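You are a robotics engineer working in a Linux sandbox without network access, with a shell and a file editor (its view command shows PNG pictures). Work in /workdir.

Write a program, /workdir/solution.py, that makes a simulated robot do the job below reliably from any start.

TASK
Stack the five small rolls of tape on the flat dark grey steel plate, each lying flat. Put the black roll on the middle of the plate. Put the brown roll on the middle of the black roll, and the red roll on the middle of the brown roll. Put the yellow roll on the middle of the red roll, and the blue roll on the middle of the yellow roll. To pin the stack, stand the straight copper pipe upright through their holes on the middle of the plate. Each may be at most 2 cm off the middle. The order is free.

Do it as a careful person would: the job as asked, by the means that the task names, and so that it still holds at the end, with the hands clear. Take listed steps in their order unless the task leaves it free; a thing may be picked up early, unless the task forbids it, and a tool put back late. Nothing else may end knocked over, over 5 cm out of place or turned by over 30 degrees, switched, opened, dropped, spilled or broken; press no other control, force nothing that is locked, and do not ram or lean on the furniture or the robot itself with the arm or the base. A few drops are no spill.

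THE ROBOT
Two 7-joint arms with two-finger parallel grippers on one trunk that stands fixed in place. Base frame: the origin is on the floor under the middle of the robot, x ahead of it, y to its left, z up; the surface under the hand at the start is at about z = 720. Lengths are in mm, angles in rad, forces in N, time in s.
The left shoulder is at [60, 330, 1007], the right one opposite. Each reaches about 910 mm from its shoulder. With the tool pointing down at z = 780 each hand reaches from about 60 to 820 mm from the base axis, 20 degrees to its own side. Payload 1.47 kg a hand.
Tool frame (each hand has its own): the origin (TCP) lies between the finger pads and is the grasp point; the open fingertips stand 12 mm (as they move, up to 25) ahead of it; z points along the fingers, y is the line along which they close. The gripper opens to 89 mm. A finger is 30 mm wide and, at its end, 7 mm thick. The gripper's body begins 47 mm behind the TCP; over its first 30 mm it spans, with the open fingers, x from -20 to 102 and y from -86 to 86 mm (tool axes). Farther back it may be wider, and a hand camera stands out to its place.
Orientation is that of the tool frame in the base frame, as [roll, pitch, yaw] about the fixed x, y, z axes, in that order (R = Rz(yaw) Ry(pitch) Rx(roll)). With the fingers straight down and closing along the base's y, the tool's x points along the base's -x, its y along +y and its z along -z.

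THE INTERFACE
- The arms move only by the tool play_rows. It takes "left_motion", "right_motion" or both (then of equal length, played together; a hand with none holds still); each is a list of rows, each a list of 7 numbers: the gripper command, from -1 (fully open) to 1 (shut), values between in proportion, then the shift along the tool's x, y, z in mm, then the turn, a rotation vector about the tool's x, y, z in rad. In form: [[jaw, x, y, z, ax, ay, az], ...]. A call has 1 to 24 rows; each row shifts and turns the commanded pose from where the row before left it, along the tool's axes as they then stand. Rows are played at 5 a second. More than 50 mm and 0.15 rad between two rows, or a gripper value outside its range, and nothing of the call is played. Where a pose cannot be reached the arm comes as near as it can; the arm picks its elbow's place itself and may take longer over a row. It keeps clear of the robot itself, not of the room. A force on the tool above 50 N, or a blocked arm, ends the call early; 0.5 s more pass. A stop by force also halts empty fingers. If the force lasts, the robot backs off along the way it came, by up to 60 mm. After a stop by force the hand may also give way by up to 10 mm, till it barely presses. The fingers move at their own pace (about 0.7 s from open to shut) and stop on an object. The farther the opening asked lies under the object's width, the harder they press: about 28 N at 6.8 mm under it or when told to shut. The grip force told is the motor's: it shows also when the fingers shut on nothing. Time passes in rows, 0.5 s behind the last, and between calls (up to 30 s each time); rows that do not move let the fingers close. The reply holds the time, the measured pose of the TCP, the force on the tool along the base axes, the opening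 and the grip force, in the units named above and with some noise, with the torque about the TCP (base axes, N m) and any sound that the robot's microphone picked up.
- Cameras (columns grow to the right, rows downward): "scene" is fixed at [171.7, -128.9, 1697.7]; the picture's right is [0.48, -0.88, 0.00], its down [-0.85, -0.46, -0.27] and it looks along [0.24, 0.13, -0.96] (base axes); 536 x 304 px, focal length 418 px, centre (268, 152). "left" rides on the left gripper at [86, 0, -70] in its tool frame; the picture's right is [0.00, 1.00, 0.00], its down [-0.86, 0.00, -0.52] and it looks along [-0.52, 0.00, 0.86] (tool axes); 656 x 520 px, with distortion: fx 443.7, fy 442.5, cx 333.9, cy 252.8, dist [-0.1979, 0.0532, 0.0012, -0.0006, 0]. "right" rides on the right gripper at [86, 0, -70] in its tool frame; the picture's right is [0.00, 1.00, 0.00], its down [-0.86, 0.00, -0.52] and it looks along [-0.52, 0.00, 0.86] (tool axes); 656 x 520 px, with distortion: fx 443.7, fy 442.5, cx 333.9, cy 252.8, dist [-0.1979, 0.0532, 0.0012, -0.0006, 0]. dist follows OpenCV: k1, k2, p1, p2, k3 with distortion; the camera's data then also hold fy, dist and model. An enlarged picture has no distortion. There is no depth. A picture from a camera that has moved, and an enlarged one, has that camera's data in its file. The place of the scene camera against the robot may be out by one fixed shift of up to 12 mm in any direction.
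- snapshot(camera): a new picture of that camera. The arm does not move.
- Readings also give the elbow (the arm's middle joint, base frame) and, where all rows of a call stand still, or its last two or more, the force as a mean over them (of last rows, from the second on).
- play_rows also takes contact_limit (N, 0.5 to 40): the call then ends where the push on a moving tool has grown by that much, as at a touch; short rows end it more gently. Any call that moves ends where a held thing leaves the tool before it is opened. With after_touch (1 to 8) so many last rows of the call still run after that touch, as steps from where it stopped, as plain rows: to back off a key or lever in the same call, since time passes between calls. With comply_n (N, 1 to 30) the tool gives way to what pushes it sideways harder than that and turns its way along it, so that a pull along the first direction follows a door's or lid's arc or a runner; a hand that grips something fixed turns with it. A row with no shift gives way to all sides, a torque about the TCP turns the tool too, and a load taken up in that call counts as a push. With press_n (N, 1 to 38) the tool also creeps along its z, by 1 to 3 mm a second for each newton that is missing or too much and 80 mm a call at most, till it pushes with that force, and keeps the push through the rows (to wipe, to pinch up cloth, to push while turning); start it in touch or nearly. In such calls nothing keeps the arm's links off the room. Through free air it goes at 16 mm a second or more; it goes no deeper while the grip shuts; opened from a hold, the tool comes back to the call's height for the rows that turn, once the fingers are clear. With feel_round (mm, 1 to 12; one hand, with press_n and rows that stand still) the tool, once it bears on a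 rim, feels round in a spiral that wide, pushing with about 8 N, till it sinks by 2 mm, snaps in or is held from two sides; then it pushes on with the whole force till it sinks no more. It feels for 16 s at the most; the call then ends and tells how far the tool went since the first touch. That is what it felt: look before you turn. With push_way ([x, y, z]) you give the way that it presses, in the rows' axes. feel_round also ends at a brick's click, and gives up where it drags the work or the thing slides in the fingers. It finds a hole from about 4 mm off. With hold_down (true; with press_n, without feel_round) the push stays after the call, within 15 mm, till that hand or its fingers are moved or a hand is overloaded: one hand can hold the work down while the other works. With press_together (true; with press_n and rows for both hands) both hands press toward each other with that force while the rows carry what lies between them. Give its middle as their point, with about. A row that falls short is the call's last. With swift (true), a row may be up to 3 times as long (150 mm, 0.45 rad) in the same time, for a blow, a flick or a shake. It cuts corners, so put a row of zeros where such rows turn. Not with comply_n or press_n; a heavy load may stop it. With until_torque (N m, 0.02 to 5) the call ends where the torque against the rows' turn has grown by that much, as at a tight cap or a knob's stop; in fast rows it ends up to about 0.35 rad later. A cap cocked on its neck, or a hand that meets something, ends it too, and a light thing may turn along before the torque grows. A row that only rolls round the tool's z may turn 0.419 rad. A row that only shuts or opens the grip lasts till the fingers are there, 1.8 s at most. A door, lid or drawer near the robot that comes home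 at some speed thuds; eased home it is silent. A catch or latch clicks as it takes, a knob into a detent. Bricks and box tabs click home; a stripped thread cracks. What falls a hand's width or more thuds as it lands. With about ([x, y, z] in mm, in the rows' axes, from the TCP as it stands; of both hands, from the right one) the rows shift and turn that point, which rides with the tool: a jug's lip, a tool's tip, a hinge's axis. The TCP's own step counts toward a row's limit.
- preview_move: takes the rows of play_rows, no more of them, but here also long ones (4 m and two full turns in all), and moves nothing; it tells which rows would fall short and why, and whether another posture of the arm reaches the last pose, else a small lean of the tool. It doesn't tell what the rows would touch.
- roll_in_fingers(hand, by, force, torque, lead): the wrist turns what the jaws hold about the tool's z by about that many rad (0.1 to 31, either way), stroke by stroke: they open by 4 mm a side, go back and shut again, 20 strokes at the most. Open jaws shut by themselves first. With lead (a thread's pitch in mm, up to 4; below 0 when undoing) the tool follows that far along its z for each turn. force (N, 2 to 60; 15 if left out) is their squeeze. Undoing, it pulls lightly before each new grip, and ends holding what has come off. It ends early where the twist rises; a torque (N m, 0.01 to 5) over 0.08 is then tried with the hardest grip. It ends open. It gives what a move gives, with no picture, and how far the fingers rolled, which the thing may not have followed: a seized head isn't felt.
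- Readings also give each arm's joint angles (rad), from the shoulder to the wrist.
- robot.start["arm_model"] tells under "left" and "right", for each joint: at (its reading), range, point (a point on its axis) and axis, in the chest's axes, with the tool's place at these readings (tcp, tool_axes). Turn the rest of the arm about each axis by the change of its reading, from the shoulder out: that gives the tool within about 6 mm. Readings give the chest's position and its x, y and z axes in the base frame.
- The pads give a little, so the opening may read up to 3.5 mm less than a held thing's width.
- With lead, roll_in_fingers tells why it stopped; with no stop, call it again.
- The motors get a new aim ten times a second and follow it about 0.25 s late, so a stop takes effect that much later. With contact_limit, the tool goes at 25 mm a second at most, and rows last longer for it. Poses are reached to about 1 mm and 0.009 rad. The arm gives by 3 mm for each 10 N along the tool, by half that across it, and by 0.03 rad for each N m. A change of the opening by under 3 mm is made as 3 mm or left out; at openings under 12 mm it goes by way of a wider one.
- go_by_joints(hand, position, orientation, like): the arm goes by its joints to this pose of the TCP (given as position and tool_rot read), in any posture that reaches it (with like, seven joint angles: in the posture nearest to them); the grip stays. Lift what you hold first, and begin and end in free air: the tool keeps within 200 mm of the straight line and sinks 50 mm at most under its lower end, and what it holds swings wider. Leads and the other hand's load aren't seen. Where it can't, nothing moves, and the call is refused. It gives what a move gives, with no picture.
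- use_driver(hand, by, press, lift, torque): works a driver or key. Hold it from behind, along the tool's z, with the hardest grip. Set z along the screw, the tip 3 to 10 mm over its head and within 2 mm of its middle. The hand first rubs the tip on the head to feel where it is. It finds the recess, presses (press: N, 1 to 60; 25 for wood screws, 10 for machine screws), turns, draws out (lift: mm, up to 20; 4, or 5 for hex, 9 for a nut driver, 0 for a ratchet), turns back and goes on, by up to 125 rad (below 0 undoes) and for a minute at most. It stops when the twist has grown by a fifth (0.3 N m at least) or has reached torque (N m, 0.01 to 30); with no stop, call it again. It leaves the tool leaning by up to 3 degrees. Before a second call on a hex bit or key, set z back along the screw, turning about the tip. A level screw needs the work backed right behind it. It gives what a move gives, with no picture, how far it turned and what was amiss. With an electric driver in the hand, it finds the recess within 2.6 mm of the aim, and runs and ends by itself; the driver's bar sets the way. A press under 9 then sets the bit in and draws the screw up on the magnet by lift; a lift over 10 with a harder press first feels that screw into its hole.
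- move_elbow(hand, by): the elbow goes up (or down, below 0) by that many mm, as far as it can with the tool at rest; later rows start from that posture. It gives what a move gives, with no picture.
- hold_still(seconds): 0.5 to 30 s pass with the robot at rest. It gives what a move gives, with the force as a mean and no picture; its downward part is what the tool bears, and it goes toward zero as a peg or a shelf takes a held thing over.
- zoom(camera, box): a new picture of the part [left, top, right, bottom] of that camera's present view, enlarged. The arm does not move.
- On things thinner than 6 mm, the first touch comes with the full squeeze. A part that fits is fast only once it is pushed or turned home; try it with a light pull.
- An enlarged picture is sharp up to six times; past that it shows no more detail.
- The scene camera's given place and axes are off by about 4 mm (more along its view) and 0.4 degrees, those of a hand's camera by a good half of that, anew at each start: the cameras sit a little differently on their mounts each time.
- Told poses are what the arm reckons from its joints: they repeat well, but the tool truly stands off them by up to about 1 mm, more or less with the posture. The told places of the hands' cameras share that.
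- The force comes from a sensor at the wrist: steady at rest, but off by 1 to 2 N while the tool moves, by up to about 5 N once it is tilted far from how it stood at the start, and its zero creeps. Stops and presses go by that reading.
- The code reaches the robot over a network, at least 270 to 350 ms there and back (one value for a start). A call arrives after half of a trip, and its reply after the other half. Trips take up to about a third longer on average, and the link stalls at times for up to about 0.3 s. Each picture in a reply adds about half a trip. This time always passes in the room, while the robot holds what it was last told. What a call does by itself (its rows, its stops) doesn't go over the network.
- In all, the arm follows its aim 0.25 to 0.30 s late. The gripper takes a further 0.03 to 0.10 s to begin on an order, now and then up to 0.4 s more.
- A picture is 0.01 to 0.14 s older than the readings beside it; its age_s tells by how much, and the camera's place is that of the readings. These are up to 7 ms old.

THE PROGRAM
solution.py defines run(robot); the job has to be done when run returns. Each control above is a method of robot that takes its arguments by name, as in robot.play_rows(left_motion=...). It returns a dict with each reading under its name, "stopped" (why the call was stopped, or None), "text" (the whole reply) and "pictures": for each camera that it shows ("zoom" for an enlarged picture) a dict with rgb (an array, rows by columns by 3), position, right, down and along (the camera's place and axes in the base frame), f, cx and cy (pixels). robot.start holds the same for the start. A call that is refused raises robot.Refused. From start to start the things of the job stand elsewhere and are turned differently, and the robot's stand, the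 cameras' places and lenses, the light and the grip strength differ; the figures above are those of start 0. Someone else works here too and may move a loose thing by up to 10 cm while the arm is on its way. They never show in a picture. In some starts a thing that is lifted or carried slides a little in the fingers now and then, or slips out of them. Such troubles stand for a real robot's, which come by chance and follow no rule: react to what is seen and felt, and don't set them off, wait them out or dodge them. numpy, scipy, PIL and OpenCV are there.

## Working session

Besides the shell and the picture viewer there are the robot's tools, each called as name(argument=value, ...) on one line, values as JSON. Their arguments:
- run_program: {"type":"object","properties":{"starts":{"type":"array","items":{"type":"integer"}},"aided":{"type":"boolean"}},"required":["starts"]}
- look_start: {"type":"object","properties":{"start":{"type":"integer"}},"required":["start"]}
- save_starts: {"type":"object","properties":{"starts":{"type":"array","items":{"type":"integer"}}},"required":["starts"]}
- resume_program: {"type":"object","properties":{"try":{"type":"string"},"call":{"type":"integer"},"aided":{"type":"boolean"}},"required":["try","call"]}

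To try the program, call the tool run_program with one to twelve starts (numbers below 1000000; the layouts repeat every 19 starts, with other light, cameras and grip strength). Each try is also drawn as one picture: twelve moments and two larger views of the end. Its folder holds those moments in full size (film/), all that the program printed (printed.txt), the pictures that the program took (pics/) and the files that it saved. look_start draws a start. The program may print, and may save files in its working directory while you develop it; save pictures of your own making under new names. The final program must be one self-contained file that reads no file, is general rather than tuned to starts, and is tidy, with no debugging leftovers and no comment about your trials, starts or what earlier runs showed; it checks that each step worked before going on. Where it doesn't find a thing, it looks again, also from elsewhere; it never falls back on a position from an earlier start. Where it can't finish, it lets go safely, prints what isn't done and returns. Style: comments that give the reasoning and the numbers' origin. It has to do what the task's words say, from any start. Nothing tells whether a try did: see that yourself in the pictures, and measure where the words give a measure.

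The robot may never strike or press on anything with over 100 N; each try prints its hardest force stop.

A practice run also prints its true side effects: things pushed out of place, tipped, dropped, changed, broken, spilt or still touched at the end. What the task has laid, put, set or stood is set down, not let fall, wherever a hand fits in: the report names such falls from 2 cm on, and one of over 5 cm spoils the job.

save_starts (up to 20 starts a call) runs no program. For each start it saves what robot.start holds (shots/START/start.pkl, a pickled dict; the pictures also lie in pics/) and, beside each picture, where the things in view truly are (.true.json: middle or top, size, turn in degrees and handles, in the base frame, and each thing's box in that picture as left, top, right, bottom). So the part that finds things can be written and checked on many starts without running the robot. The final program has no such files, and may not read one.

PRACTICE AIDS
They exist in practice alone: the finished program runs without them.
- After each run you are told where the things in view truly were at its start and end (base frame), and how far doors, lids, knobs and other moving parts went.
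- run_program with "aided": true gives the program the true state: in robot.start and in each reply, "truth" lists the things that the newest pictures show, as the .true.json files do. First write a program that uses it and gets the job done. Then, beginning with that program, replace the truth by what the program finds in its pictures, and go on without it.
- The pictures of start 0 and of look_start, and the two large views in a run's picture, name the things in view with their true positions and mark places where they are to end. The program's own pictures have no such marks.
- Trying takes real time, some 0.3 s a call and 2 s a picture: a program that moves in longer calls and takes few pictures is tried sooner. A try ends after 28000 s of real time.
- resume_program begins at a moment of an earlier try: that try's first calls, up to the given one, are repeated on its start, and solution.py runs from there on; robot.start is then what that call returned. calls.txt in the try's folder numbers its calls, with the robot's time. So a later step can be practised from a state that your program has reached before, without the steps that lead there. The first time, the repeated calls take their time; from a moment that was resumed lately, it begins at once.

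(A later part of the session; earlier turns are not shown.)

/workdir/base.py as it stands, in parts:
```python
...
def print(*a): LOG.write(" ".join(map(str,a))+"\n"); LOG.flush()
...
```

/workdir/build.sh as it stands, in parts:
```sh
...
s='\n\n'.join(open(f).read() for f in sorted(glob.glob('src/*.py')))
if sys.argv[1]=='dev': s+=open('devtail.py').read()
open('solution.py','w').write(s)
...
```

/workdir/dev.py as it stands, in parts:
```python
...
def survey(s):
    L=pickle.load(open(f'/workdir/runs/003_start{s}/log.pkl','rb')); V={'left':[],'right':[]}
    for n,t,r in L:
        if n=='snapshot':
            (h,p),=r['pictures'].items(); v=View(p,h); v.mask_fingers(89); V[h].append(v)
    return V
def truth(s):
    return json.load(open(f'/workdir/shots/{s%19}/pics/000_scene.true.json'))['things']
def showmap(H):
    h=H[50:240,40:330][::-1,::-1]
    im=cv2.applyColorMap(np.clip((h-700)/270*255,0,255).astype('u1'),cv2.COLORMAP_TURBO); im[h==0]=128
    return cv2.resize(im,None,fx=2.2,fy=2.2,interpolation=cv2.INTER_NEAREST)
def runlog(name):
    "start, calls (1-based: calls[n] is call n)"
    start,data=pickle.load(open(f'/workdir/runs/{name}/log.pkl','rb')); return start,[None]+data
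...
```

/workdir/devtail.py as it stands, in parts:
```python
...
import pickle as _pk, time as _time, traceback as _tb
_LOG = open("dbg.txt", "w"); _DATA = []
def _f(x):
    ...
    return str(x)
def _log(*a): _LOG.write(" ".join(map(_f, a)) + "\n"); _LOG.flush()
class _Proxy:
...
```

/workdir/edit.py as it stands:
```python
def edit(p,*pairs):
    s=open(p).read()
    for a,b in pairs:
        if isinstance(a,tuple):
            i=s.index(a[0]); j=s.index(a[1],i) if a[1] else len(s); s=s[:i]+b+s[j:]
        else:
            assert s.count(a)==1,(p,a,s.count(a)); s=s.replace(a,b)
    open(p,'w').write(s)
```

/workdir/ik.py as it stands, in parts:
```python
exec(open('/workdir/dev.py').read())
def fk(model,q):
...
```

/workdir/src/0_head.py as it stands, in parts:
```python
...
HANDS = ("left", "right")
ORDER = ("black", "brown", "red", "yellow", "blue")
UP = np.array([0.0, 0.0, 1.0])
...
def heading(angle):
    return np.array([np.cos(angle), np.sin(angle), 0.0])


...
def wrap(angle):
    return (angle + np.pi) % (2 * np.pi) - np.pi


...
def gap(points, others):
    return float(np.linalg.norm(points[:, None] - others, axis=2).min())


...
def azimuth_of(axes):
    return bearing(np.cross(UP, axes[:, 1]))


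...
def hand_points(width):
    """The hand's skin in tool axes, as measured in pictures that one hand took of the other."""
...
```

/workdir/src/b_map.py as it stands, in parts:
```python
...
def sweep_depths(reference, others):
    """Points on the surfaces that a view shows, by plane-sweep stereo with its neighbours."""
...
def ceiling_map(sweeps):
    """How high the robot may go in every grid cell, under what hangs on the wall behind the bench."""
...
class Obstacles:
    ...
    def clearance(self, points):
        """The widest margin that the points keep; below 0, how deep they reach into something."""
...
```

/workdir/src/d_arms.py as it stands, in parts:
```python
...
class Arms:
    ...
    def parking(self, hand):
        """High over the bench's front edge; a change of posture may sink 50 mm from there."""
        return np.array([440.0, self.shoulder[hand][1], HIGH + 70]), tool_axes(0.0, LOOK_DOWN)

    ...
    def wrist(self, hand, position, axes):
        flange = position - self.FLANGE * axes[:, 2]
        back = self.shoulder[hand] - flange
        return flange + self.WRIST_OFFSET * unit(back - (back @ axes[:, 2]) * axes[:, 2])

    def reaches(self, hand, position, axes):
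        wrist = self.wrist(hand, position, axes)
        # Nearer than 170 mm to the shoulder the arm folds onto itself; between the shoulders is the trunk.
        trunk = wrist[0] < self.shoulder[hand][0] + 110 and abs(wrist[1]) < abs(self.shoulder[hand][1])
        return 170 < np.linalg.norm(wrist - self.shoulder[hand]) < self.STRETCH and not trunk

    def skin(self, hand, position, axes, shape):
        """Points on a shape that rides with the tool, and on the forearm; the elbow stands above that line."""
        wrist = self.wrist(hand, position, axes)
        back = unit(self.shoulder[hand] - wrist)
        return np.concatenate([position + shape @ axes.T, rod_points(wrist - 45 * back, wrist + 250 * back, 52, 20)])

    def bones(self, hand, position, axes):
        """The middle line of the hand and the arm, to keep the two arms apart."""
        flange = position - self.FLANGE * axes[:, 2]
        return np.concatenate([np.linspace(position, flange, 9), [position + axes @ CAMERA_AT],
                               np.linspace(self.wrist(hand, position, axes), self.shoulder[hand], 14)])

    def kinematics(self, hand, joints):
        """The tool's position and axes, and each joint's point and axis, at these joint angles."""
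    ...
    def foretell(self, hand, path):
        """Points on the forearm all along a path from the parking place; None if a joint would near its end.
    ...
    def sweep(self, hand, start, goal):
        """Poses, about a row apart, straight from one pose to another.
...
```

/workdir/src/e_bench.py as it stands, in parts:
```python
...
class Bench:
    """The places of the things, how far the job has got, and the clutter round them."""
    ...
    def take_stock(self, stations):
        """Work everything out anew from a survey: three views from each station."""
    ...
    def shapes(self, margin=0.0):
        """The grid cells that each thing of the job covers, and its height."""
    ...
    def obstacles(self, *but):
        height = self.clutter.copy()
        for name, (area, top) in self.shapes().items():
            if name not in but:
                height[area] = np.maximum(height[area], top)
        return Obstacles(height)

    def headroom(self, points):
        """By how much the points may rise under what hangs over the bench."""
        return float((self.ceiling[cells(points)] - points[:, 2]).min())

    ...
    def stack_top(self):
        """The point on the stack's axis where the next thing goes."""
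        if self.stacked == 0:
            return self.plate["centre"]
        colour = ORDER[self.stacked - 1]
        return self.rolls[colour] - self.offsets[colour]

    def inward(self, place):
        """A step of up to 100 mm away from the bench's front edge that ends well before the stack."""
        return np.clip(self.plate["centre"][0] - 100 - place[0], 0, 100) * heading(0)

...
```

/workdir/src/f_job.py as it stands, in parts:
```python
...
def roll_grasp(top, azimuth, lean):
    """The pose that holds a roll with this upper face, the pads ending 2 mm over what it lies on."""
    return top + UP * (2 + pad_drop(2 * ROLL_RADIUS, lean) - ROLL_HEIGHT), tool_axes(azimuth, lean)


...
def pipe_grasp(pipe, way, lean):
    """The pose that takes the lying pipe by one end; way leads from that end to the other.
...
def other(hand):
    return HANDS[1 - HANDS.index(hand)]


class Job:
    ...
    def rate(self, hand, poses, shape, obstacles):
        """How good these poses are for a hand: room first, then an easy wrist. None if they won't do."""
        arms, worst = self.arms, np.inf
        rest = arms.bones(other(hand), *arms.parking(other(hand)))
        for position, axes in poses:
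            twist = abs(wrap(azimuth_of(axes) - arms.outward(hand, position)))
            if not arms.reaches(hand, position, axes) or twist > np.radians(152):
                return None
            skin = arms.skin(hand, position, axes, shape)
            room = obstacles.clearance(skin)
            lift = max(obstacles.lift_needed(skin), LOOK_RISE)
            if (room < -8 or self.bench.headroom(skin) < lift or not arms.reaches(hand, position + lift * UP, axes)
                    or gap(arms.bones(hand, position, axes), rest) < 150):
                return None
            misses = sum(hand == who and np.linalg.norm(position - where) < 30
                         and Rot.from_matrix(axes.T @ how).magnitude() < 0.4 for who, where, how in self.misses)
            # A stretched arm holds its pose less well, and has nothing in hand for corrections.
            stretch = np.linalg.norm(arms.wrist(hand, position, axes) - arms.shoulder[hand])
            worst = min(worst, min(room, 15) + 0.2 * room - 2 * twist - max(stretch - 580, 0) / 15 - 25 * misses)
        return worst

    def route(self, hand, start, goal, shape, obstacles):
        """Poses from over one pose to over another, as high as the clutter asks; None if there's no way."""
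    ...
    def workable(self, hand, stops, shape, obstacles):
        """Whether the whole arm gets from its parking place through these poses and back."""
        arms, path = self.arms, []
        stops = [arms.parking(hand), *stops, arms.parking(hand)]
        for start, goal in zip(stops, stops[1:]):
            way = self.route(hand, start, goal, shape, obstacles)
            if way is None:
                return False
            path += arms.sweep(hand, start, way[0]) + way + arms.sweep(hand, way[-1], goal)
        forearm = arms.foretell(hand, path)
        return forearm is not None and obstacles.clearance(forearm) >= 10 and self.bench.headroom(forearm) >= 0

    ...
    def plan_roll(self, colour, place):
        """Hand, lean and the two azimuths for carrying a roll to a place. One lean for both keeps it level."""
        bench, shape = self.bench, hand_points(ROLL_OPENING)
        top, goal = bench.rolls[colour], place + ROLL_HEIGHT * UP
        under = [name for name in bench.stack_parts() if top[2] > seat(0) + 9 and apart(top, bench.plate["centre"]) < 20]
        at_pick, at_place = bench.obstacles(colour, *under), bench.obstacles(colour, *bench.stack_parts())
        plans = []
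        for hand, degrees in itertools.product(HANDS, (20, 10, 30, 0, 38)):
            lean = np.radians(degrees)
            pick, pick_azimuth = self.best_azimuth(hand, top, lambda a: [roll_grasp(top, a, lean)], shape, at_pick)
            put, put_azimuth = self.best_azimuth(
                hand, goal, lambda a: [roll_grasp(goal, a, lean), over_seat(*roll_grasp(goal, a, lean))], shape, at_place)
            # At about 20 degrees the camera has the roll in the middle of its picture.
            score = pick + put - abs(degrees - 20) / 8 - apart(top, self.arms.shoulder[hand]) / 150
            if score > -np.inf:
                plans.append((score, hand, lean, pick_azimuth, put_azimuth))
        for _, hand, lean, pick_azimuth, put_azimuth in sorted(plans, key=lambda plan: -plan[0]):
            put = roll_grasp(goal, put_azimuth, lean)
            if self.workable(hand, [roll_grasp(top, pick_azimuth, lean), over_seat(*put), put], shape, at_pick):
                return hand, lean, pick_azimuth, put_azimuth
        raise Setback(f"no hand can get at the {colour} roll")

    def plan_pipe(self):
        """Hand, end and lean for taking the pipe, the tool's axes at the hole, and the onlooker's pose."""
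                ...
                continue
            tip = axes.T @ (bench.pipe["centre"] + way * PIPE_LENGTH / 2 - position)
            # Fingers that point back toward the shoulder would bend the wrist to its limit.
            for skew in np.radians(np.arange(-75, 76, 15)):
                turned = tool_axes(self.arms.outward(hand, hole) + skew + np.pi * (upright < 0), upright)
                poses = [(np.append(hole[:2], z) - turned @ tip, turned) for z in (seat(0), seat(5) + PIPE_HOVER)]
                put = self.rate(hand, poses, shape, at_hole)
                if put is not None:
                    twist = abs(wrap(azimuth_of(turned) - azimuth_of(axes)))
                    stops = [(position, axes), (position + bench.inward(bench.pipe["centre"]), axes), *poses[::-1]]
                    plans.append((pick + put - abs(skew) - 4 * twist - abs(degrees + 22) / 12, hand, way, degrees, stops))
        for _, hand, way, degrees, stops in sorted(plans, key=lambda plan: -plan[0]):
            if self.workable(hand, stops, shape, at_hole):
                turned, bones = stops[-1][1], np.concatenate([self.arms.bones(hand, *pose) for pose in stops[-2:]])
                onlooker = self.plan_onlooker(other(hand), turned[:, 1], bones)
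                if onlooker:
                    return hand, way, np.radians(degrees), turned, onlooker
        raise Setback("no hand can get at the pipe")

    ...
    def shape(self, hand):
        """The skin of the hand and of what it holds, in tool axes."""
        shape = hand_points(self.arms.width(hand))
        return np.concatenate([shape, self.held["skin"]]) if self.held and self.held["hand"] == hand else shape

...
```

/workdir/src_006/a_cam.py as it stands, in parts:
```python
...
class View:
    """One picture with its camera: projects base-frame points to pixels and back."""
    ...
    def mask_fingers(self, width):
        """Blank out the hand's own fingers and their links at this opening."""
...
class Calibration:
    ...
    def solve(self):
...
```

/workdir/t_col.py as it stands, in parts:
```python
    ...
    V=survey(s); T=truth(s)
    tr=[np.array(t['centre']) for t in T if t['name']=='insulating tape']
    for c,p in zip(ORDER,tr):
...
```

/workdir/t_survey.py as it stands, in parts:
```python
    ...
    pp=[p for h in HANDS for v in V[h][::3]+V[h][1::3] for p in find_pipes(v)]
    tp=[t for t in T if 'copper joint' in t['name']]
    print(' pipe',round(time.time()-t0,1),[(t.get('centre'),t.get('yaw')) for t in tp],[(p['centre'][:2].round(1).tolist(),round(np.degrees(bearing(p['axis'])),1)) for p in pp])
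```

```bash
cd /workdir && for s in 14 3 10 16; do cut -c1-620 runs/008_start$s/dbg.txt; done; cat > t_map2.py <<'E'
exec(open('/workdir/dev.py').read())
ims=[]
for name in sys.argv[1:]:
    start,calls=runlog(name)
    V={h:[] for h in HANDS}
    for nm,k,r in calls[1:]:
        if nm=='snapshot':
            (h,p),=r['pictures'].items(); v=View(p,h); v.mask_fingers(89); V[h].append(v)
    t=time.time()
    sw=[sweep_depths(V[h][k],V[h][k+1:k+3]) for k in (0,3) for h in HANDS]
    b=Bench(); b.ceiling=ceiling_map(sw)
    b.take_stock([V[h][k:k+3] for k in range(6,18,3) for h in HANDS])
    print(name,round(time.time()-t))
    b.calibration.sightings=[]
    pickle.dump((b.clutter,b.ceiling,b.rolls,b.plate,b.pipe,start),open(f'bench_{name}.pkl','wb'))
    c=b.ceiling[50:280,40:330][::-1,::-1]
    im=cv2.applyColorMap(np.clip((np.minimum(c,1400)-980)/400*255,0,255).astype('u1'),cv2.COLORMAP_TURBO); im[np.isinf(c)]=128
    im=cv2.resize(im,None,fx=2.2,fy=2.2,interpolation=cv2.INTER_NEAREST)
    for x in range(300,1100,100):
        r=int((279-x/4)*2.2); cv2.line(im,(0,r),(20,r),(255,255,255)); cv2.putText(im,str(x),(22,r+4),0,0.4,(255,255,255))
    m=showmap(b.clutter); m=np.vstack([np.zeros((im.shape[0]-m.shape[0],m.shape[1],3),'u1'),m])
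    ims.append(np.hstack([im,m]))
cv2.imwrite('pics/ceil.png',cv2.resize(np.vstack(ims),None,fx=0.75,fy=0.75,interpolation=cv2.INTER_AREA))
E
python3 t_map2.py 008_start14 008_start3 008_start10 008_start16
```

```text
    9 straighten (left) -> None j [0.0, -0.75, 0.0, 2.62, 0.0, 0.74, 0.0] [-102.0, 330.0, 1256.8]
   11 straighten (right) -> None j [-0.0, -0.76, 0.0, 2.62, 0.0, 0.74, -0.0] [-103.1, -330.0, 1256.0]
   38 travel (left, [440.0, 329.9, 1060.0], az0/lean31) -> None j [-1.16, -0.5, 0.75, 2.11, -2.48, -0.96, 2.48] elbow 1282
   42 straighten (left) -> None j [0.0, -0.76, -0.0, 2.62, 0.0, 0.74, 0.0] [-103.0, 330.9, 1256.1]
   46 travel (right, [440.0, -330.1, 1060.0], az0/lean31) -> None j [0.55, -0.84, -0.45, 2.59, -0.55, 0.85, 0.42] elbow 1237
   48 straighten (right) -> None j [-0.0, -0.75, 0.0, 2.62, 0.01, 0.74, -0.01] [-102.1, -329.9, 1256.9]
   86 survey (0) -> None {black:[342.7, -283.2, 738.2], brown:[640.9, 147.7, 738.2], red:[471.9, -192.8, 738.2], yellow:[455.8, 168.2, 738.2], blue:[333.2, -195.6, 738.2]} {centre:[580.8, -45.5, 732.0], turn:1.57, score:3.94} {centre:[344.8, 68.6, 731.0], axis:[1.0, -0.01, 0.0]} 0 front 672.00 {left:[1.4, 0.07, 0.73, -0.05, -0.15, -0.16, 0.4, 0.23], right:[-0.4, 3.3, -0.3, -0.2, -0.1, -0.3, -0.1, 0.1]}
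  118 travel (left, [440.0, 329.9, 1060.0], az0/lean31) -> None j [0.59, -0.85, -0.47, 2.58, -0.59, 0.86, 0.45] elbow 1236
  120 straighten (left) -> None j [0.0, -0.75, 0.0, 2.62, -0.0, 0.74, -0.0] [-101.9, 329.9, 1256.0]
  123 travel (right, [440.0, -330.1, 1060.0], az0/lean31) -> None j [-0.45, -0.81, 0.38, 2.6, 0.45, 0.81, -0.33] elbow 1244
  125 straighten (right) -> None j [0.0, -0.75, -0.0, 2.62, 0.0, 0.74, -0.0] [-102.0, -330.9, 1257.0]
end 125.00 calls 66 pics 36
    9 straighten (left) -> None j [-0.0, -0.76, 0.0, 2.62, 0.0, 0.74, -0.01] [-103.1, 330.0, 1256.0]
   10 straighten (right) -> None j [0.0, -0.75, -0.0, 2.62, -0.0, 0.74, 0.01] [-101.9, -331.1, 1256.0]
   38 travel (left, [440.0, 330.1, 1060.0], az0/lean31) -> None j [-1.14, -0.5, 0.74, 2.12, -2.49, -0.96, 2.5] elbow 1283
   43 straighten (left) -> None j [0.0, -0.76, -0.0, 2.62, -0.0, 0.74, 0.01] [-103.2, 330.0, 1256.1]
   47 travel (right, [440.0, -329.9, 1060.0], az0/lean31) -> None j [0.56, -0.85, -0.45, 2.59, -0.56, 0.84, 0.42] elbow 1237
   49 straighten (right) -> None j [0.0, -0.76, 0.0, 2.62, 0.0, 0.74, -0.01] [-103.0, -330.0, 1255.9]
   90 survey (0) -> None {black:[394.0, -348.6, 738.2], brown:[706.8, 141.2, 738.2], red:[384.3, -224.1, 738.2], yellow:[618.9, 91.3, 738.2], blue:[468.2, -177.5, 738.2]} {centre:[669.9, -86.7, 732.0], turn:1.64, score:3.89} {centre:[393.7, 69.6, 731.0], axis:[1.0, -0.0, 0.0]} 0 front 716.00 {left:[-1.19, 0.79, -0.32, 0.01, -0.0, -0.1, -0.03, 0.15], right:[1.8, 4.0, -0.5, 0.2, 0.2, -0.1, -0.2, 0.5]}
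  123 travel (left, [440.0, 330.1, 1060.0], az0/lean31) -> None j [0.74, -0.91, -0.57, 2.57, -0.71, 0.93, 0.53] elbow 1221
  125 straighten (left) -> None j [0.0, -0.76, 0.0, 2.62, 0.0, 0.74, -0.0] [-103.1, 329.9, 1256.0]
  128 travel (right, [440.0, -329.9, 1060.0], az0/lean31) -> None j [-0.66, -0.87, 0.52, 2.58, 0.64, 0.9, -0.48] elbow 1230
  130 straighten (right) -> None j [0.0, -0.75, -0.0, 2.62, 0.0, 0.74, -0.0] [-102.1, -330.2, 1257.2]
end 130.30 calls 66 pics 36
    8 straighten (left) -> None j [-0.01, -0.75, 0.0, 2.62, 0.02, 0.74, -0.02] [-102.1, 328.0, 1257.0]
   10 straighten (right) -> None j [0.01, -0.75, -0.01, 2.61, -0.01, 0.74, 0.0] [-100.8, -332.1, 1256.9]
   36 travel (left, [440.0, 329.9, 1060.0], az0/lean31) -> None j [-1.16, -0.51, 0.74, 2.12, -2.48, -0.96, 2.48] elbow 1282
   41 straighten (left) -> None j [0.0, -0.76, 0.0, 2.62, -0.0, 0.74, 0.0] [-103.0, 329.9, 1256.0]
   45 travel (right, [440.0, -330.1, 1060.0], az0/lean31) -> None j [0.53, -0.84, -0.43, 2.6, -0.54, 0.84, 0.41] elbow 1239
   46 straighten (right) -> None j [0.0, -0.76, 0.0, 2.62, -0.0, 0.74, 0.0] [-103.1, -329.9, 1256.0]
   83 survey (0) -> None {black:[432.6, -382.7, 738.2], brown:[711.1, 144.2, 738.2], red:[610.4, -293.1, 738.2], yellow:[546.9, 88.9, 738.2], blue:[447.3, -230.2, 738.2]} {centre:[693.1, -71.2, 732.0], turn:0.59, score:3.90} {centre:[444.6, 19.4, 731.0], axis:[1.0, 0.0, 0.0]} 0 front 764.00 {left:[0.14, 0.21, 0.14, 0.09, -0.05, -0.04, 0.08, 0.55], right:[0.14, -0.5, 0.57, 0.13, -0.33, 0.23, 0.31, 0.38]}
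  116 travel (left, [440.0, 329.9, 1060.0], az0/lean31) -> None j [0.79, -0.94, -0.6, 2.56, -0.77, 0.97, 0.59] elbow 1215
  118 straighten (left) -> None j [-0.0, -0.75, 0.0, 2.62, 0.0, 0.74, -0.0] [-102.0, 329.2, 1255.9]
  121 travel (right, [440.0, -330.1, 1060.0], az0/lean31) -> None j [-0.78, -0.94, 0.58, 2.57, 0.76, 0.97, -0.58] elbow 1216
  123 straighten (right) -> None j [0.0, -0.76, 0.0, 2.62, -0.0, 0.74, 0.0] [-103.1, -330.0, 1256.2]
end 123.20 calls 66 pics 36
    8 straighten (right) -> None j [0.0, -0.76, 0.0, 2.62, -0.0, 0.74, 0.0] [-102.8, -330.1, 1255.9]
   34 travel (left, [440.0, 330.1, 1060.0], az0/lean31) -> None j [-1.13, -0.48, 0.73, 2.11, -2.51, -0.96, 2.51] elbow 1285
   39 straighten (left) -> None j [0.0, -0.76, -0.0, 2.62, -0.0, 0.74, 0.01] [-104.1, 329.9, 1256.2]
   43 travel (right, [440.0, -329.9, 1060.0], az0/lean31) -> None j [0.56, -0.84, -0.45, 2.59, -0.56, 0.85, 0.42] elbow 1237
   45 straighten (right) -> None j [0.0, -0.76, 0.0, 2.62, 0.0, 0.74, -0.0] [-103.0, -330.0, 1256.1]
   82 survey (0) -> None {black:[438.8, -293.3, 738.2], brown:[512.1, 163.9, 738.2], red:[636.7, -213.2, 738.2], yellow:[609.2, 120.2, 738.2], blue:[497.8, -179.8, 738.2]} {centre:[699.5, -42.6, 732.0], turn:2.93, score:3.92} {centre:[442.8, 68.4, 731.0], axis:[1.0, -0.01, 0.0]} 0 front 760.00 {left:[1.58, -1.96, -1.48, 0.11, -0.14, -0.06, -0.91, 0.27], right:[-1.78, -2.52, 0.32, 0.21, 0.07, -0.31, 0.2, 0.3]}
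  113 travel (left, [440.0, 330.1, 1060.0], az0/lean31) -> None j [0.8, -0.93, -0.6, 2.55, -0.77, 0.98, 0.58] elbow 1216
  115 straighten (left) -> None j [-0.0, -0.76, 0.0, 2.62, 0.0, 0.74, -0.0] [-103.0, 329.9, 1255.8]
  118 travel (right, [440.0, -329.9, 1060.0], az0/lean31) -> None j [-0.8, -0.94, 0.6, 2.56, 0.78, 0.98, -0.59] elbow 1214
  120 straighten (right) -> None j [0.0, -0.76, -0.0, 2.62, 0.01, 0.74, -0.01] [-103.0, -330.0, 1256.1]
end 120.30 calls 65 pics 36
008_start14 36
008_start3 36
008_start10 37
008_start16 35
```

View /workdir/pics/ceil.png

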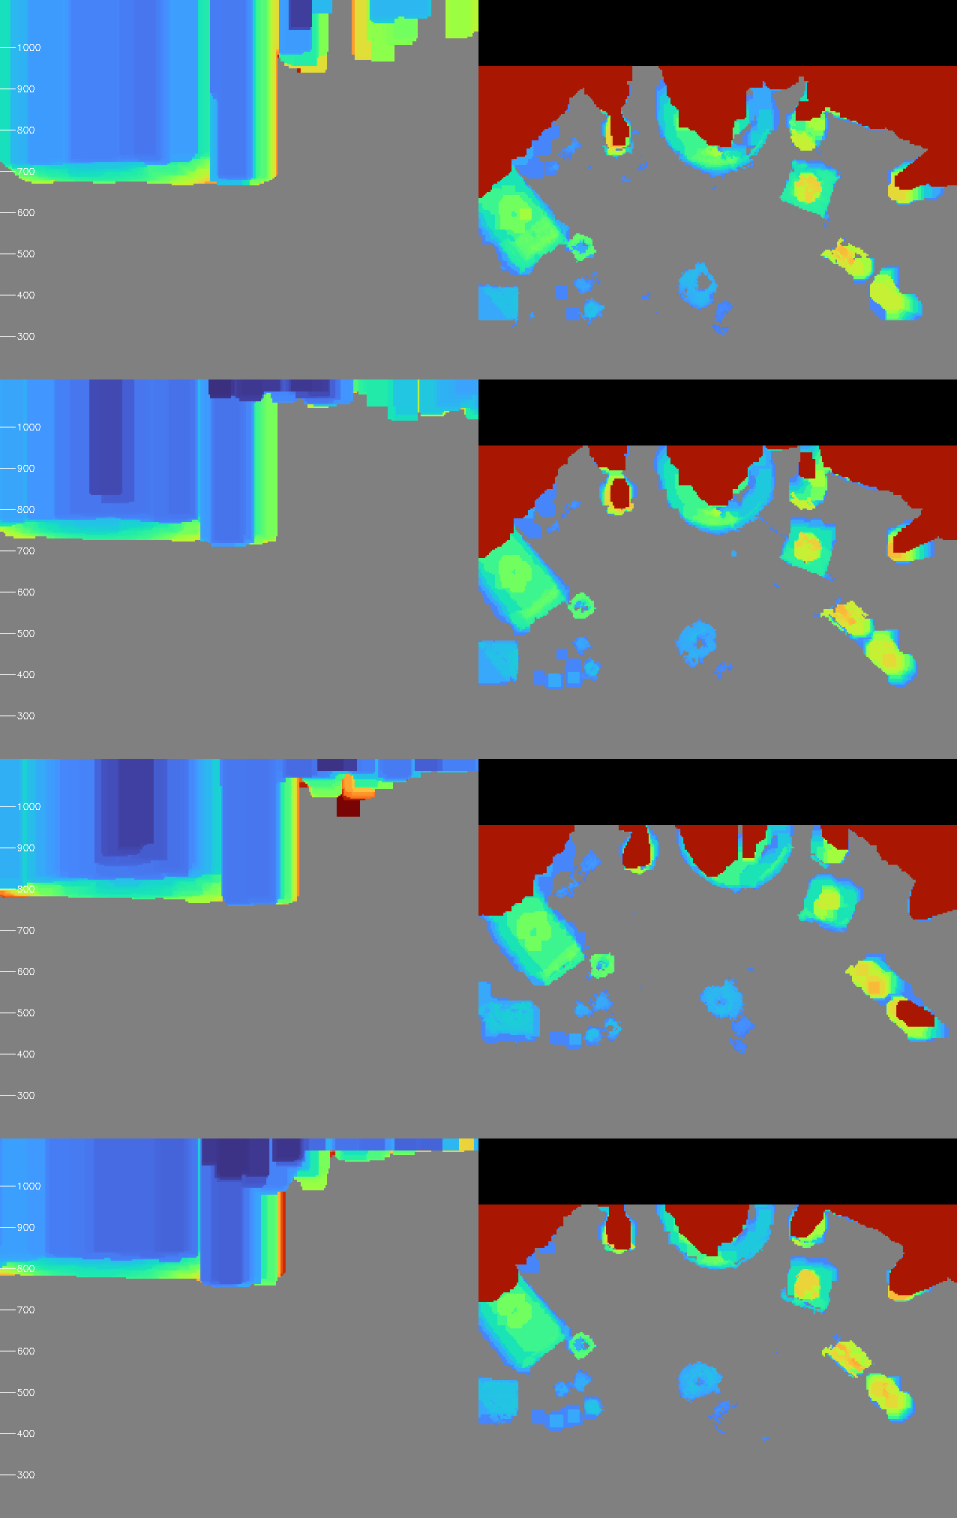

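```bash
cd /workdir && cat > t_plan.py <<'E'
exec(open('dev.py').read())
exec(open('devtail.py').read().split("def _log")[0].replace('open("dbg.txt", "w")','None'))
class R: Refused=Exception
BEN={(343,70):'008_start14',(393,70):'008_start3',(443,20):'008_start10',(443,70):'008_start16'}
def setup(s):
    T=truth(s); pipe=next(t for t in T if t['name']=='copper joint'); plate=next(t for t in T if 'plate' in t['name'])
    rolls=[t['centre'] for t in T if t['name']=='insulating tape']
    clutter,ceiling,_,_,_,start=pickle.load(open(f"bench_{BEN[tuple(int(v) for v in pipe['centre'][:2])]}.pkl",'rb'))
    R.start=start; job=Job(R); b=job.bench; b.clutter=clutter.copy(); b.ceiling=ceiling
    b.plate=dict(centre=np.array(plate['centre'][:2]+[732.]),turn=np.radians(plate.get('turn',0)))
    b.pipe=dict(centre=np.array(pipe['centre']),axis=heading(0))
    b.rolls={c:np.array(r[:2]+[738.2]) for c,r in zip(ORDER,rolls)}
    for area,height in b.shapes(8.0).values(): b.clutter[area&(b.clutter<height+25)]=0
    w=job.workable; job.n=[]
    def wk(*a): r=w(*a); job.n.append(int(r)); return r
    job.workable=wk
    return job,b
if __name__=='__main__':
  for s in map(int,sys.argv[1:]):
    job,b=setup(s); out=[]; t0=time.time()
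    for c in ORDER:
        if c in b.rolls:
            job.n=[]
            try:
                h,lean,a,a2=job.plan_roll(c,b.stack_top()); ob=b.obstacles(c)
                out.append('%s %s r%d%s'%(h[0],np.degrees([lean,a,a2]).round().astype(int).tolist(),ob.clearance(job.arms.skin(h,*roll_grasp(b.rolls[c],a,lean),hand_points(75))),'' if job.n==[1] else ' TRIES%d'%len(job.n)))
            except Setback as e: out.append('FAIL')
        b.rolls[c]=b.stack_top()+18.2*UP; b.offsets[c]=np.zeros(3); b.stacked+=1
    t1=time.time(); job.n=[]
    try: p=_f(job.plan_pipe())
    except Setback as e: p='FAIL'
    print(s,' | '.join(out),'\n    ',p,''.join(map(str,job.n)),round(t1-t0),round(time.time()-t1),flush=True)
E
(python3 t_plan.py 0 1 2 3 4 5 6 7 8 9 > /tmp/p1 &  python3 t_plan.py 10 11 12 13 14 15 16 17 18 > /tmp/p2; wait); cat /tmp/p1 /tmp/p2
```

```text
0 l [20, -67, -38] r22 TRIES3 | r [20, 55, 24] r22 | r [20, 4, 24] r22 | l [10, -50, -38] r22 TRIES2 | r [10, 16, 24] r22 
     (left, [1.0, 0.0, 0.0], -0.26, az-98/lean75, ([437.1, -67.5, 1019.8], az-8/lean69)) 11 4 0
1 r [20, 4, 28] r22 | r [20, 41, 28] r22 | r [20, 14, 28] r22 | r [20, 42, 28] r22 | r [20, 22, 28] r22 
     (right, [1.0, 0.0, 0.0], -0.38, az88/lean68, ([476.7, -1.1, 995.7], az-2/lean77)) 11 3 1
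2 r [20, 5, -24] r22 | l [20, -17, -32] r22 | l [20, -43, -32] r22 | l [20, -44, -32] r22 | r [20, 23, 26] r22 
     (right, [1.0, 0.0, 0.0], -0.38, az86/lean68, ([483.2, -26.2, 995.7], az-4/lean77)) 11 3 1
3 r [30, -43, -8] r22 TRIES2 | l [20, -26, -34] r22 | r [20, 18, 22] r22 | l [20, -23, -34] r22 | r [20, 20, 22] r22 
     (left, [1.0, 0.0, 0.0], -0.38, az-64/lean68, ([507.6, -165.6, 995.7], az26/lean77)) 11 3 1
4 r [20, 1, 2] r22 | l [20, 7, -35] r22 | r [20, -12, 22] r15 | r [20, 43, 22] r22 | r [20, 23, 22] r22 
     (left, [1.0, 0.0, 0.0], -0.38, az-80/lean68, ([472.3, -117.0, 995.7], az10/lean77)) 11 3 1
5 r [20, 2, 30] r22 | l [20, 77, -29] r22 | r [20, 4, 30] r22 | l [20, 10, -29] r22 | r [20, 23, 30] r22 
     (right, [1.0, 0.0, 0.0], -0.38, az90/lean68, ([463.7, 5.7, 995.7], az-0/lean77)) 11 3 1
6 r [20, 20, 27] r22 | l [20, -14, -33] r22 | r [20, -71, 27] r10 | l [20, -24, -33] r22 | r [20, 35, 27] r22 
     (right, [1.0, 0.0, 0.0], -0.38, az102/lean68, ([452.4, -81.3, 995.7], az12/lean77)) 11 3 1
7 r [20, 70, 29] r22 TRIES2 | r [20, 37, 29] r22 | l [30, -50, -33] r22 | r [20, 90, 29] r22 | r [20, 28, 29] r22 
     (right, [1.0, 0.0, 0.0], -0.38, az89/lean68, ([428.7, -25.6, 995.7], az-1/lean77)) 11 4 0
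8 r [10, 1, 37] r22 | l [20, -14, -28] r15 | r [20, -38, 37] r22 | r [20, 56, 37] r15 | r [20, 22, 37] r22 
     (right, [1.0, 0.0, 0.0], -0.38, az97/lean68, ([418.8, 37.9, 1030.3], az-173/lean-23)) 11 4 0
9 r [20, 0, -16] r22 | l [20, -21, -33] r22 | r [0, -116, -6] r15 | l [20, 89, -33] r22 | r [20, 14, 24] r22 
     (left, [1.0, 0.0, 0.0], -0.38, az-78/lean68, ([481.5, -99.0, 995.7], az12/lean77)) 11 3 1
10 r [20, -8, 22] r22 | l [10, 14, -32] r15 | r [20, -26, 22] r22 | r [20, 41, 22] r22 | r [20, 15, 22] r22 
     (left, [1.0, 0.0, 0.0], -0.38, az-77/lean68, ([516.0, -111.5, 995.7], az13/lean77)) 11 3 1
11 r [20, 9, 28] r22 | l [20, -43, -29] r22 | r [20, 12, 28] r15 | r [20, 48, 28] r22 | r [20, 33, 28] r22 
     (right, [1.0, 0.0, 0.0], -0.38, az88/lean68, ([486.8, -2.1, 995.7], az-2/lean77)) 11 3 1
12 r [10, 1, 32] r22 | r [20, 65, 32] r22 | r [20, 16, 32] r22 | l [20, -12, -31] r15 | r [10, 32, 32] r22 TRIES2 
     (right, [1.0, 0.0, 0.0], -0.38, az92/lean68, ([421.7, -0.3, 995.7], az2/lean77)) 11 4 0
13 r [10, -1, 4] r22 TRIES2 | l [10, 7, -35] r22 | r [20, -38, 24] r15 | l [20, 9, -35] r22 | r [20, 13, 24] r22 
     (left, [1.0, 0.0, 0.0], -0.38, az-95/lean68, ([463.3, -60.0, 995.7], az-5/lean77)) 11 3 1
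14 r [20, 70, 29] r22 | l [20, 13, -36] r22 | r [20, 19, 29] r22 | l [20, -22, -36] r15 | r [10, 26, 29] r22 
     (right, [1.0, 0.0, 0.0], -0.38, az89/lean68, ([417.6, -41.4, 1019.8], az-1/lean69)) 11 4 0
15 r [20, 54, 22] r22 | r [20, 34, 22] r22 | r [20, 15, 22] r22 | l [20, 76, -33] r22 | r [20, 7, 22] r22 
     (left, [1.0, 0.0, 0.0], -0.38, az-78/lean68, ([515.8, -114.7, 995.7], az12/lean77)) 11 3 1
16 r [20, 6, 24] r22 | l [20, -40, -30] r22 | r [20, 11, 24] r22 | l [20, -21, -30] r22 | r [20, 39, 24] r22 
     (right, [1.0, 0.0, 0.0], -0.38, az84/lean68, ([520.6, -23.6, 995.7], az-6/lean77)) 11 3 1
17 r [20, 3, 25] r22 | l [20, -14, -30] r22 | r [20, -9, 25] r22 | r [20, 46, 25] r22 | r [20, 43, 25] r22 
     (right, [1.0, 0.0, 0.0], -0.38, az85/lean68, ([515.5, -22.6, 995.7], az-5/lean77)) 11 3 1
18 l [20, -61, -30] r22 TRIES2 | r [20, 66, 27] r22 | r [20, 17, 27] r22 | l [20, -57, -30] r22 | r [20, 27, 27] r22 
     (right, [1.0, 0.0, 0.0], -0.38, az87/lean68, ([485.0, -15.4, 995.7], az-3/lean77)) 11 3 1
```

```bash
cd /workdir && cat > /tmp/a.py <<'E'
__name__='x'
exec(open('/workdir/t_plan.py').read())
def why(job,hand,stops,shape,ob):
    arms=job.arms; path=[]; stops=[arms.parking(hand),*stops,arms.parking(hand)]
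    for a,g in zip(stops,stops[1:]):
        way=job.route(hand,a,g,shape,ob)
        if way is None: return 'no route '+_f(a)+_f(g)
        path+=arms.sweep(hand,a,way[0])+way+arms.sweep(hand,way[-1],g)
    j=arms.HOME; tr=[]; bad=[]
    for goal,ga in path:
        for _ in range(2):
            p,ax,pts,hs=arms.kinematics(hand,j); e=np.append((goal-p)/1000,Rot.from_matrix(ga@ax.T).as_rotvec()); J=np.vstack([np.cross(hs,p-pts).T/1000,hs.T]); j=j+J.T@np.linalg.solve(J@J.T+1e-5*np.eye(6),e)
        tr.append(j)
        if not arms.reaches(hand,goal,ga): bad.append((goal.round().tolist(),round(np.linalg.norm(arms.wrist(hand,goal,ga)-arms.shoulder[hand]))))
    tr=np.array(tr); f=arms.foretell(hand,path)
    return 'min',tr.min(0).round(1),'max',tr.max(0).round(1),bad[:2],None if f is None else (ob.clearance(f),round(job.bench.headroom(f)) if job.bench.headroom(f)<1e4 else '')
for s in (0,3,7,12,13,18):
    job,b=setup(s); w=job.workable
    def wk(hand,stops,shape,ob):
        r=w(hand,stops,shape,ob)
        if not r: print(s,hand,_f(stops[0]),why(job,hand,stops,shape,ob))
        return r
    job.workable=wk
    for c in ORDER:
        job.plan_roll(c,b.stack_top()); b.rolls[c]=b.stack_top()+18.2*UP; b.offsets[c]=np.zeros(3); b.stacked+=1
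    ob=b.obstacles('pipe')
    for h in HANDS:
        out=[]
        for sign in (1,-1):
            for d in (-30,-22,-15,15,22,35):
                p,ax,u=pipe_grasp(b.pipe,sign*b.pipe['axis'],np.radians(d)); r=job.rate(h,[(p,ax)],hand_points(42),ob)
                out.append('%s%d:%s/%d'%('near' if sign>0 else 'far',d,None if r is None else round(r),ob.clearance(job.arms.skin(h,p,ax,hand_points(42)))))
        print('  ',h,*out)
E
python3 /tmp/a.py
```

```text
0 right ([345.0, -350.0, 745.6], az16/lean10) ('min', array([-0. , -1.6, -8.6,  2.6, -6. , -2.8, -0.8]), 'max', array([ 5.2,  0. , -0. ,  6.1,  0.5,  0.8,  3.4]), [], None)
0 right ([345.0, -350.0, 747.1], az-64/lean20) ('min', array([-2.9, -0.8, -0. ,  2.1, -0.8,  0.1, -0. ]), 'max', array([-0. ,  0.8,  3.1,  3. ,  0. ,  0.8,  1.6]), [], None)
0 left ([365.0, 152.0, 747.1], az-60/lean20) ('min', array([-0. , -0.8, -3.3,  1.6, -0.2,  0. , -2.1]), 'max', array([ 3.7,  0.8, -0. ,  2.9,  1.7,  0.8,  0.2]), [], None)
   left near-30:None/22 near-22:None/22 near-15:15/22 near15:18/22 near22:None/22 near35:None/22 far-30:None/-8 far-22:None/-8 far-15:None/-8 far15:None/-8 far22:None/-8 far35:None/-8
   right near-30:None/22 near-22:15/22 near-15:15/22 near15:17/22 near22:17/22 near35:None/22 far-30:None/-8 far-22:None/-8 far-15:None/-8 far15:None/-8 far22:None/-8 far35:None/-8
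3 right ([395.0, -350.0, 747.1], az-3/lean20) ('min', array([-2.7, -0.8, -0. ,  1.7, -0.9, -0.3, -0.8]), 'max', array([0. , 0.8, 3. , 3. , 1.2, 0.8, 1. ]), [], None)
   left near-30:15/22 near-22:15/22 near-15:15/22 near15:18/22 near22:18/22 near35:None/22 far-30:-1/0 far-22:-1/0 far-15:-1/0 far15:-5/0 far22:-5/0 far35:-5/0
   right near-30:15/22 near-22:15/22 near-15:15/22 near15:17/22 near22:17/22 near35:17/22 far-30:-2/0 far-22:-2/0 far-15:-2/0 far15:-5/0 far22:-5/0 far35:-6/0
7 right ([340.0, -280.0, 745.6], az30/lean10) ('min', array([-11.8, -33.2, -62. ,   0.8,  -0.5, -16.7, -16.9]), 'max', array([22.5, -0.1,  5.6, 15.6, 23.9,  0.8,  8.3]), [([340.0, -280.0, 777.0], 169), ([340.0, -280.0, 777.0], 169)], None)
   left near-30:None/22 near-22:None/22 near-15:15/22 near15:18/22 near22:None/22 near35:None/22 far-30:None/-8 far-22:None/-8 far-15:None/-8 far15:None/-8 far22:None/-8 far35:None/-8
   right near-30:None/22 near-22:15/22 near-15:15/22 near15:17/22 near22:17/22 near35:None/22 far-30:None/-8 far-22:None/-8 far-15:None/-8 far15:None/-8 far22:None/-8 far35:None/-8
12 right ([327.0, -162.0, 747.1], az62/lean20) ('min', array([-0. , -0.8, -2.6,  1.8, -0. , -0.2, -1.2]), 'max', array([ 2.5,  0.9, -0. ,  3. ,  1. ,  0.9, -0. ]), [([348.0, -193.0, 832.0], 169), ([337.0, -177.0, 804.0], 169)], None)
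   left near-30:None/22 near-22:None/22 near-15:15/22 near15:18/22 near22:None/22 near35:None/22 far-30:None/-8 far-22:None/-8 far-15:None/-8 far15:None/-8 far22:None/-8 far35:None/-8
   right near-30:None/22 near-22:15/22 near-15:15/22 near15:17/22 near22:17/22 near35:None/22 far-30:None/-8 far-22:None/-8 far-15:None/-8 far15:None/-8 far22:None/-8 far35:None/-8
13 right ([382.0, -335.0, 747.1], az19/lean20) ('min', array([ 0. , -0.8, -3.5,  1.8, -0.5, -0.3, -0.7]), 'max', array([ 3.8,  0.8, -0. ,  3. ,  0.3,  0.8,  0.6]), [], None)
   left near-30:15/22 near-22:15/22 near-15:15/22 near15:18/22 near22:18/22 near35:None/22 far-30:-1/0 far-22:-1/0 far-15:-1/0 far15:-5/0 far22:-5/0 far35:-5/0
   right near-30:15/22 near-22:15/22 near-15:15/22 near15:17/22 near22:17/22 near35:17/22 far-30:-2/0 far-22:-2/0 far-15:-2/0 far15:-5/0 far22:-5/0 far35:-6/0
18 right ([379.0, -251.0, 747.1], az44/lean20) ('min', array([ 0. , -0.8, -3.2,  1.7, -0.1, -0.2, -1.2]), 'max', array([ 3.5,  0.8, -0. ,  3. ,  0.7,  0.8,  0. ]), [], None)
   left near-30:15/22 near-22:15/22 near-15:15/22 near15:18/22 near22:18/22 near35:None/22 far-30:-1/0 far-22:-1/0 far-15:-1/0 far15:-5/0 far22:-5/0 far35:-5/0
   right near-30:15/22 near-22:15/22 near-15:15/22 near15:17/22 near22:17/22 near35:17/22 far-30:-2/0 far-22:-2/0 far-15:-2/0 far15:-5/0 far22:-5/0 far35:-6/0
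```

```bash
cd /workdir && cat > /tmp/e.py <<'E'
exec(open('/workdir/edit.py').read())
edit('src/f_job.py',
 ('''            # A stretched arm holds its pose less well, and has nothing in hand for corrections.
            stretch = np.linalg.norm(arms.wrist(hand, position, axes) - arms.shoulder[hand])
            worst = min(worst, min(room, 15) + 0.2 * room - 2 * twist - max(stretch - 580, 0) / 15 - 25 * misses)
''','''            # A stretched arm has nothing in hand for corrections, and a folded one swings its elbow about.
            stretch = np.linalg.norm(arms.wrist(hand, position, axes) - arms.shoulder[hand])
            strain = max(stretch - 580, 0) / 15 + max(260 - stretch, 0) / 10
            worst = min(worst, min(room, 15) + 0.2 * room - 2 * twist - strain - 25 * misses)
'''),
 ('''        forearm = arms.foretell(hand, path)
''','''        rest = arms.bones(other(hand), *arms.parking(other(hand)))
        if any(gap(arms.bones(hand, *pose), rest) < 150 for pose in path):
            return False
        forearm = arms.foretell(hand, path)
'''),
 ('''        rest = arms.bones(other(hand), *arms.parking(other(hand)))
        for position''','''        for position'''),
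 ('''            if (room < -8 or self.bench.headroom(skin) < lift or not arms.reaches(hand, position + lift * UP, axes)
                    or gap(arms.bones(hand, position, axes), rest) < 150):
''','''            if room < -8 or self.bench.headroom(skin) < lift or not arms.reaches(hand, position + lift * UP, axes):
'''),
 ('''                    twist = abs(wrap(azimuth_of(turned) - azimuth_of(axes)))
''',''),
 ('abs(skew) - 4 * twist - abs','3 * abs(skew) - abs'),
 ('(20, 10, 30, 0, 38)','(20, 10, 30, 0, 38, -10)'))
edit('src/e_bench.py',('up to 100 mm away','up to 150 mm away'),('place[0], 0, 100)','place[0], 0, 150)'))
E
python3 /tmp/e.py; (python3 t_plan.py 0 1 2 3 4 5 6 7 8 9 > /tmp/p1 &  python3 t_plan.py 10 11 12 13 14 15 16 17 18 > /tmp/p2; wait); cat /tmp/p1 /tmp/p2
```

```text
0 l [30, -67, -38] r22 TRIES2 | r [20, 55, 24] r22 | r [20, 4, 24] r22 | r [20, 98, 24] r22 | l [20, -62, -38] r22 
     (right, [1.0, 0.0, 0.0], -0.38, az54/lean68, ([466.5, 5.4, 1019.8], az-36/lean69)) 000000011 4 1
1 r [20, 84, 28] r22 TRIES2 | r [20, 41, 28] r22 | r [20, 14, 28] r22 | r [20, 42, 28] r22 | r [20, 22, 28] r22 
     (right, [1.0, 0.0, 0.0], -0.38, az58/lean68, ([519.5, 79.0, 1019.8], az-32/lean69)) 0000000000000011 4 2
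2 l [30, -61, -32] r22 TRIES2 | l [20, -17, -32] r22 | l [20, -43, -32] r22 | l [20, -44, -32] r22 | r [20, 23, 26] r22 
     (right, [1.0, 0.0, 0.0], -0.38, az56/lean68, ([514.3, 62.3, 995.7], az-34/lean77)) 0000000000000011 3 2
3 l [30, -64, -34] r22 | l [20, -26, -34] r22 | l [20, -20, -34] r22 | l [20, -23, -34] r22 | r [20, 20, 22] r22 
     (right, [1.0, 0.0, 0.0], -0.38, az52/lean68, ([528.7, 25.4, 995.7], az-38/lean77)) 0000000000000011 3 2
4 l [30, -62, -35] r22 TRIES3 | l [20, 7, -35] r22 | r [20, -12, 22] r15 | r [20, 43, 22] r22 | l [20, -59, -35] r22 
     (right, [1.0, 0.0, 0.0], -0.38, az52/lean68, ([507.3, 24.6, 995.7], az-38/lean77)) 0000000000000011 3 2
5 r [20, -58, 30] r22 | l [20, 77, -29] r22 | r [20, 4, 30] r22 | l [20, 10, -29] r22 | r [20, 23, 30] r22 
     (right, [1.0, 0.0, 0.0], -0.38, az60/lean68, ([504.6, 86.7, 1019.8], az-30/lean69)) 0000000000000011 3 2
6 r [20, 20, 27] r22 | l [20, -14, -33] r22 | r [20, -71, 27] r10 | l [20, -24, -33] r22 | l [20, -54, -33] r22 
     (right, [1.0, 0.0, 0.0], -0.38, az57/lean68, ([494.4, 44.5, 1019.8], az-33/lean69)) 0000000000000011 4 2
7 l [20, -65, -33] r22 | r [20, 37, 29] r22 | l [30, -50, -33] r22 | r [20, 90, 29] r22 | l [20, -59, -33] r22 
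     (right, [1.0, 0.0, 0.0], -0.38, az59/lean68, ([471.3, 54.6, 1019.8], az-31/lean69)) 000000011 4 1
8 l [20, -66, -28] r22 | l [20, -14, -28] r15 | r [20, -38, 37] r22 | r [20, 56, 37] r15 | r [10, 22, 37] r22 
     (right, [1.0, 0.0, 0.0], -0.38, az67/lean68, ([410.4, 87.4, 1019.8], az-11/lean69)) 000000011 4 1
9 l [30, -63, -33] r22 TRIES2 | l [20, -21, -33] r22 | r [0, -116, -6] r15 | l [20, 89, -33] r22 | r [10, 14, 24] r22 
     (right, [1.0, 0.0, 0.0], -0.38, az54/lean68, ([512.1, 44.3, 995.7], az-36/lean77)) 0000000000000011 3 2
10 r [10, -8, 22] r22 | l [10, 14, -32] r15 | r [20, -26, 22] r22 | r [20, 41, 22] r22 | r [20, 15, 22] r22 
     (left, [1.0, 0.0, 0.0], -0.52, az-17/lean60, ([638.7, -245.0, 995.7], az73/lean77)) 0000000000000000011 3 2
11 l [20, -61, -29] r22 | l [20, -43, -29] r22 | r [20, 12, 28] r15 | r [20, 48, 28] r22 | r [20, 33, 28] r22 
     (right, [1.0, 0.0, 0.0], -0.38, az58/lean68, ([514.5, 87.5, 995.7], az-32/lean77)) 0000000000000011 3 2
12 l [30, -65, -31] r22 TRIES3 | r [20, 65, 32] r22 | r [20, 16, 32] r22 | l [20, -12, -31] r15 | l [20, -62, -31] r22 
     (right, [1.0, 0.0, 0.0], -0.38, az62/lean68, ([460.0, 82.1, 1019.8], az-28/lean69)) 000000011 4 1
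13 l [30, -64, -35] r22 TRIES2 | l [10, 7, -35] r22 | r [20, -38, 24] r15 | l [20, 9, -35] r22 | r [10, 13, 24] r22 
     (right, [1.0, 0.0, 0.0], -0.38, az54/lean68, ([498.1, 32.6, 995.7], az-36/lean77)) 0000000000000011 3 2
14 l [20, -65, -36] r22 | l [20, 13, -36] r22 | r [20, 19, 29] r22 | l [20, -22, -36] r15 | l [20, -63, -36] r22 
     (right, [1.0, 0.0, 0.0], -0.38, az59/lean68, ([441.1, 39.3, 1019.8], az-31/lean69)) 000000011 4 1
15 r [20, 54, 22] r22 | r [20, 34, 22] r22 | r [20, 15, 22] r22 | l [20, 76, -33] r22 | r [20, -13, 22] r22 
     (left, [1.0, 0.0, 0.0], -0.52, az-18/lean60, ([637.9, -248.8, 995.7], az72/lean77)) 0000000000000000011 3 2
16 r [10, 6, 24] r22 | l [20, -40, -30] r22 | r [20, 11, 24] r22 | l [20, -21, -30] r22 | r [20, 39, 24] r22 
     (right, [1.0, 0.0, 0.0], -0.52, az24/lean60, ([626.7, 123.4, 995.7], az-66/lean77)) 00011 3 1
17 r [20, 3, 25] r22 | l [20, -14, -30] r22 | r [20, -9, 25] r22 | r [20, 46, 25] r22 | r [20, 43, 25] r22 
     (right, [1.0, 0.0, 0.0], -0.52, az25/lean60, ([620.8, 125.0, 995.7], az-65/lean77)) 00011 3 1
18 l [20, -61, -30] r22 | r [20, 66, 27] r22 | r [20, 17, 27] r22 | r [20, 54, 27] r22 | r [10, 27, 27] r22 
     (right, [1.0, 0.0, 0.0], -0.38, az57/lean68, ([514.6, 73.7, 995.7], az-33/lean77)) 0000000000000011 3 2
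```

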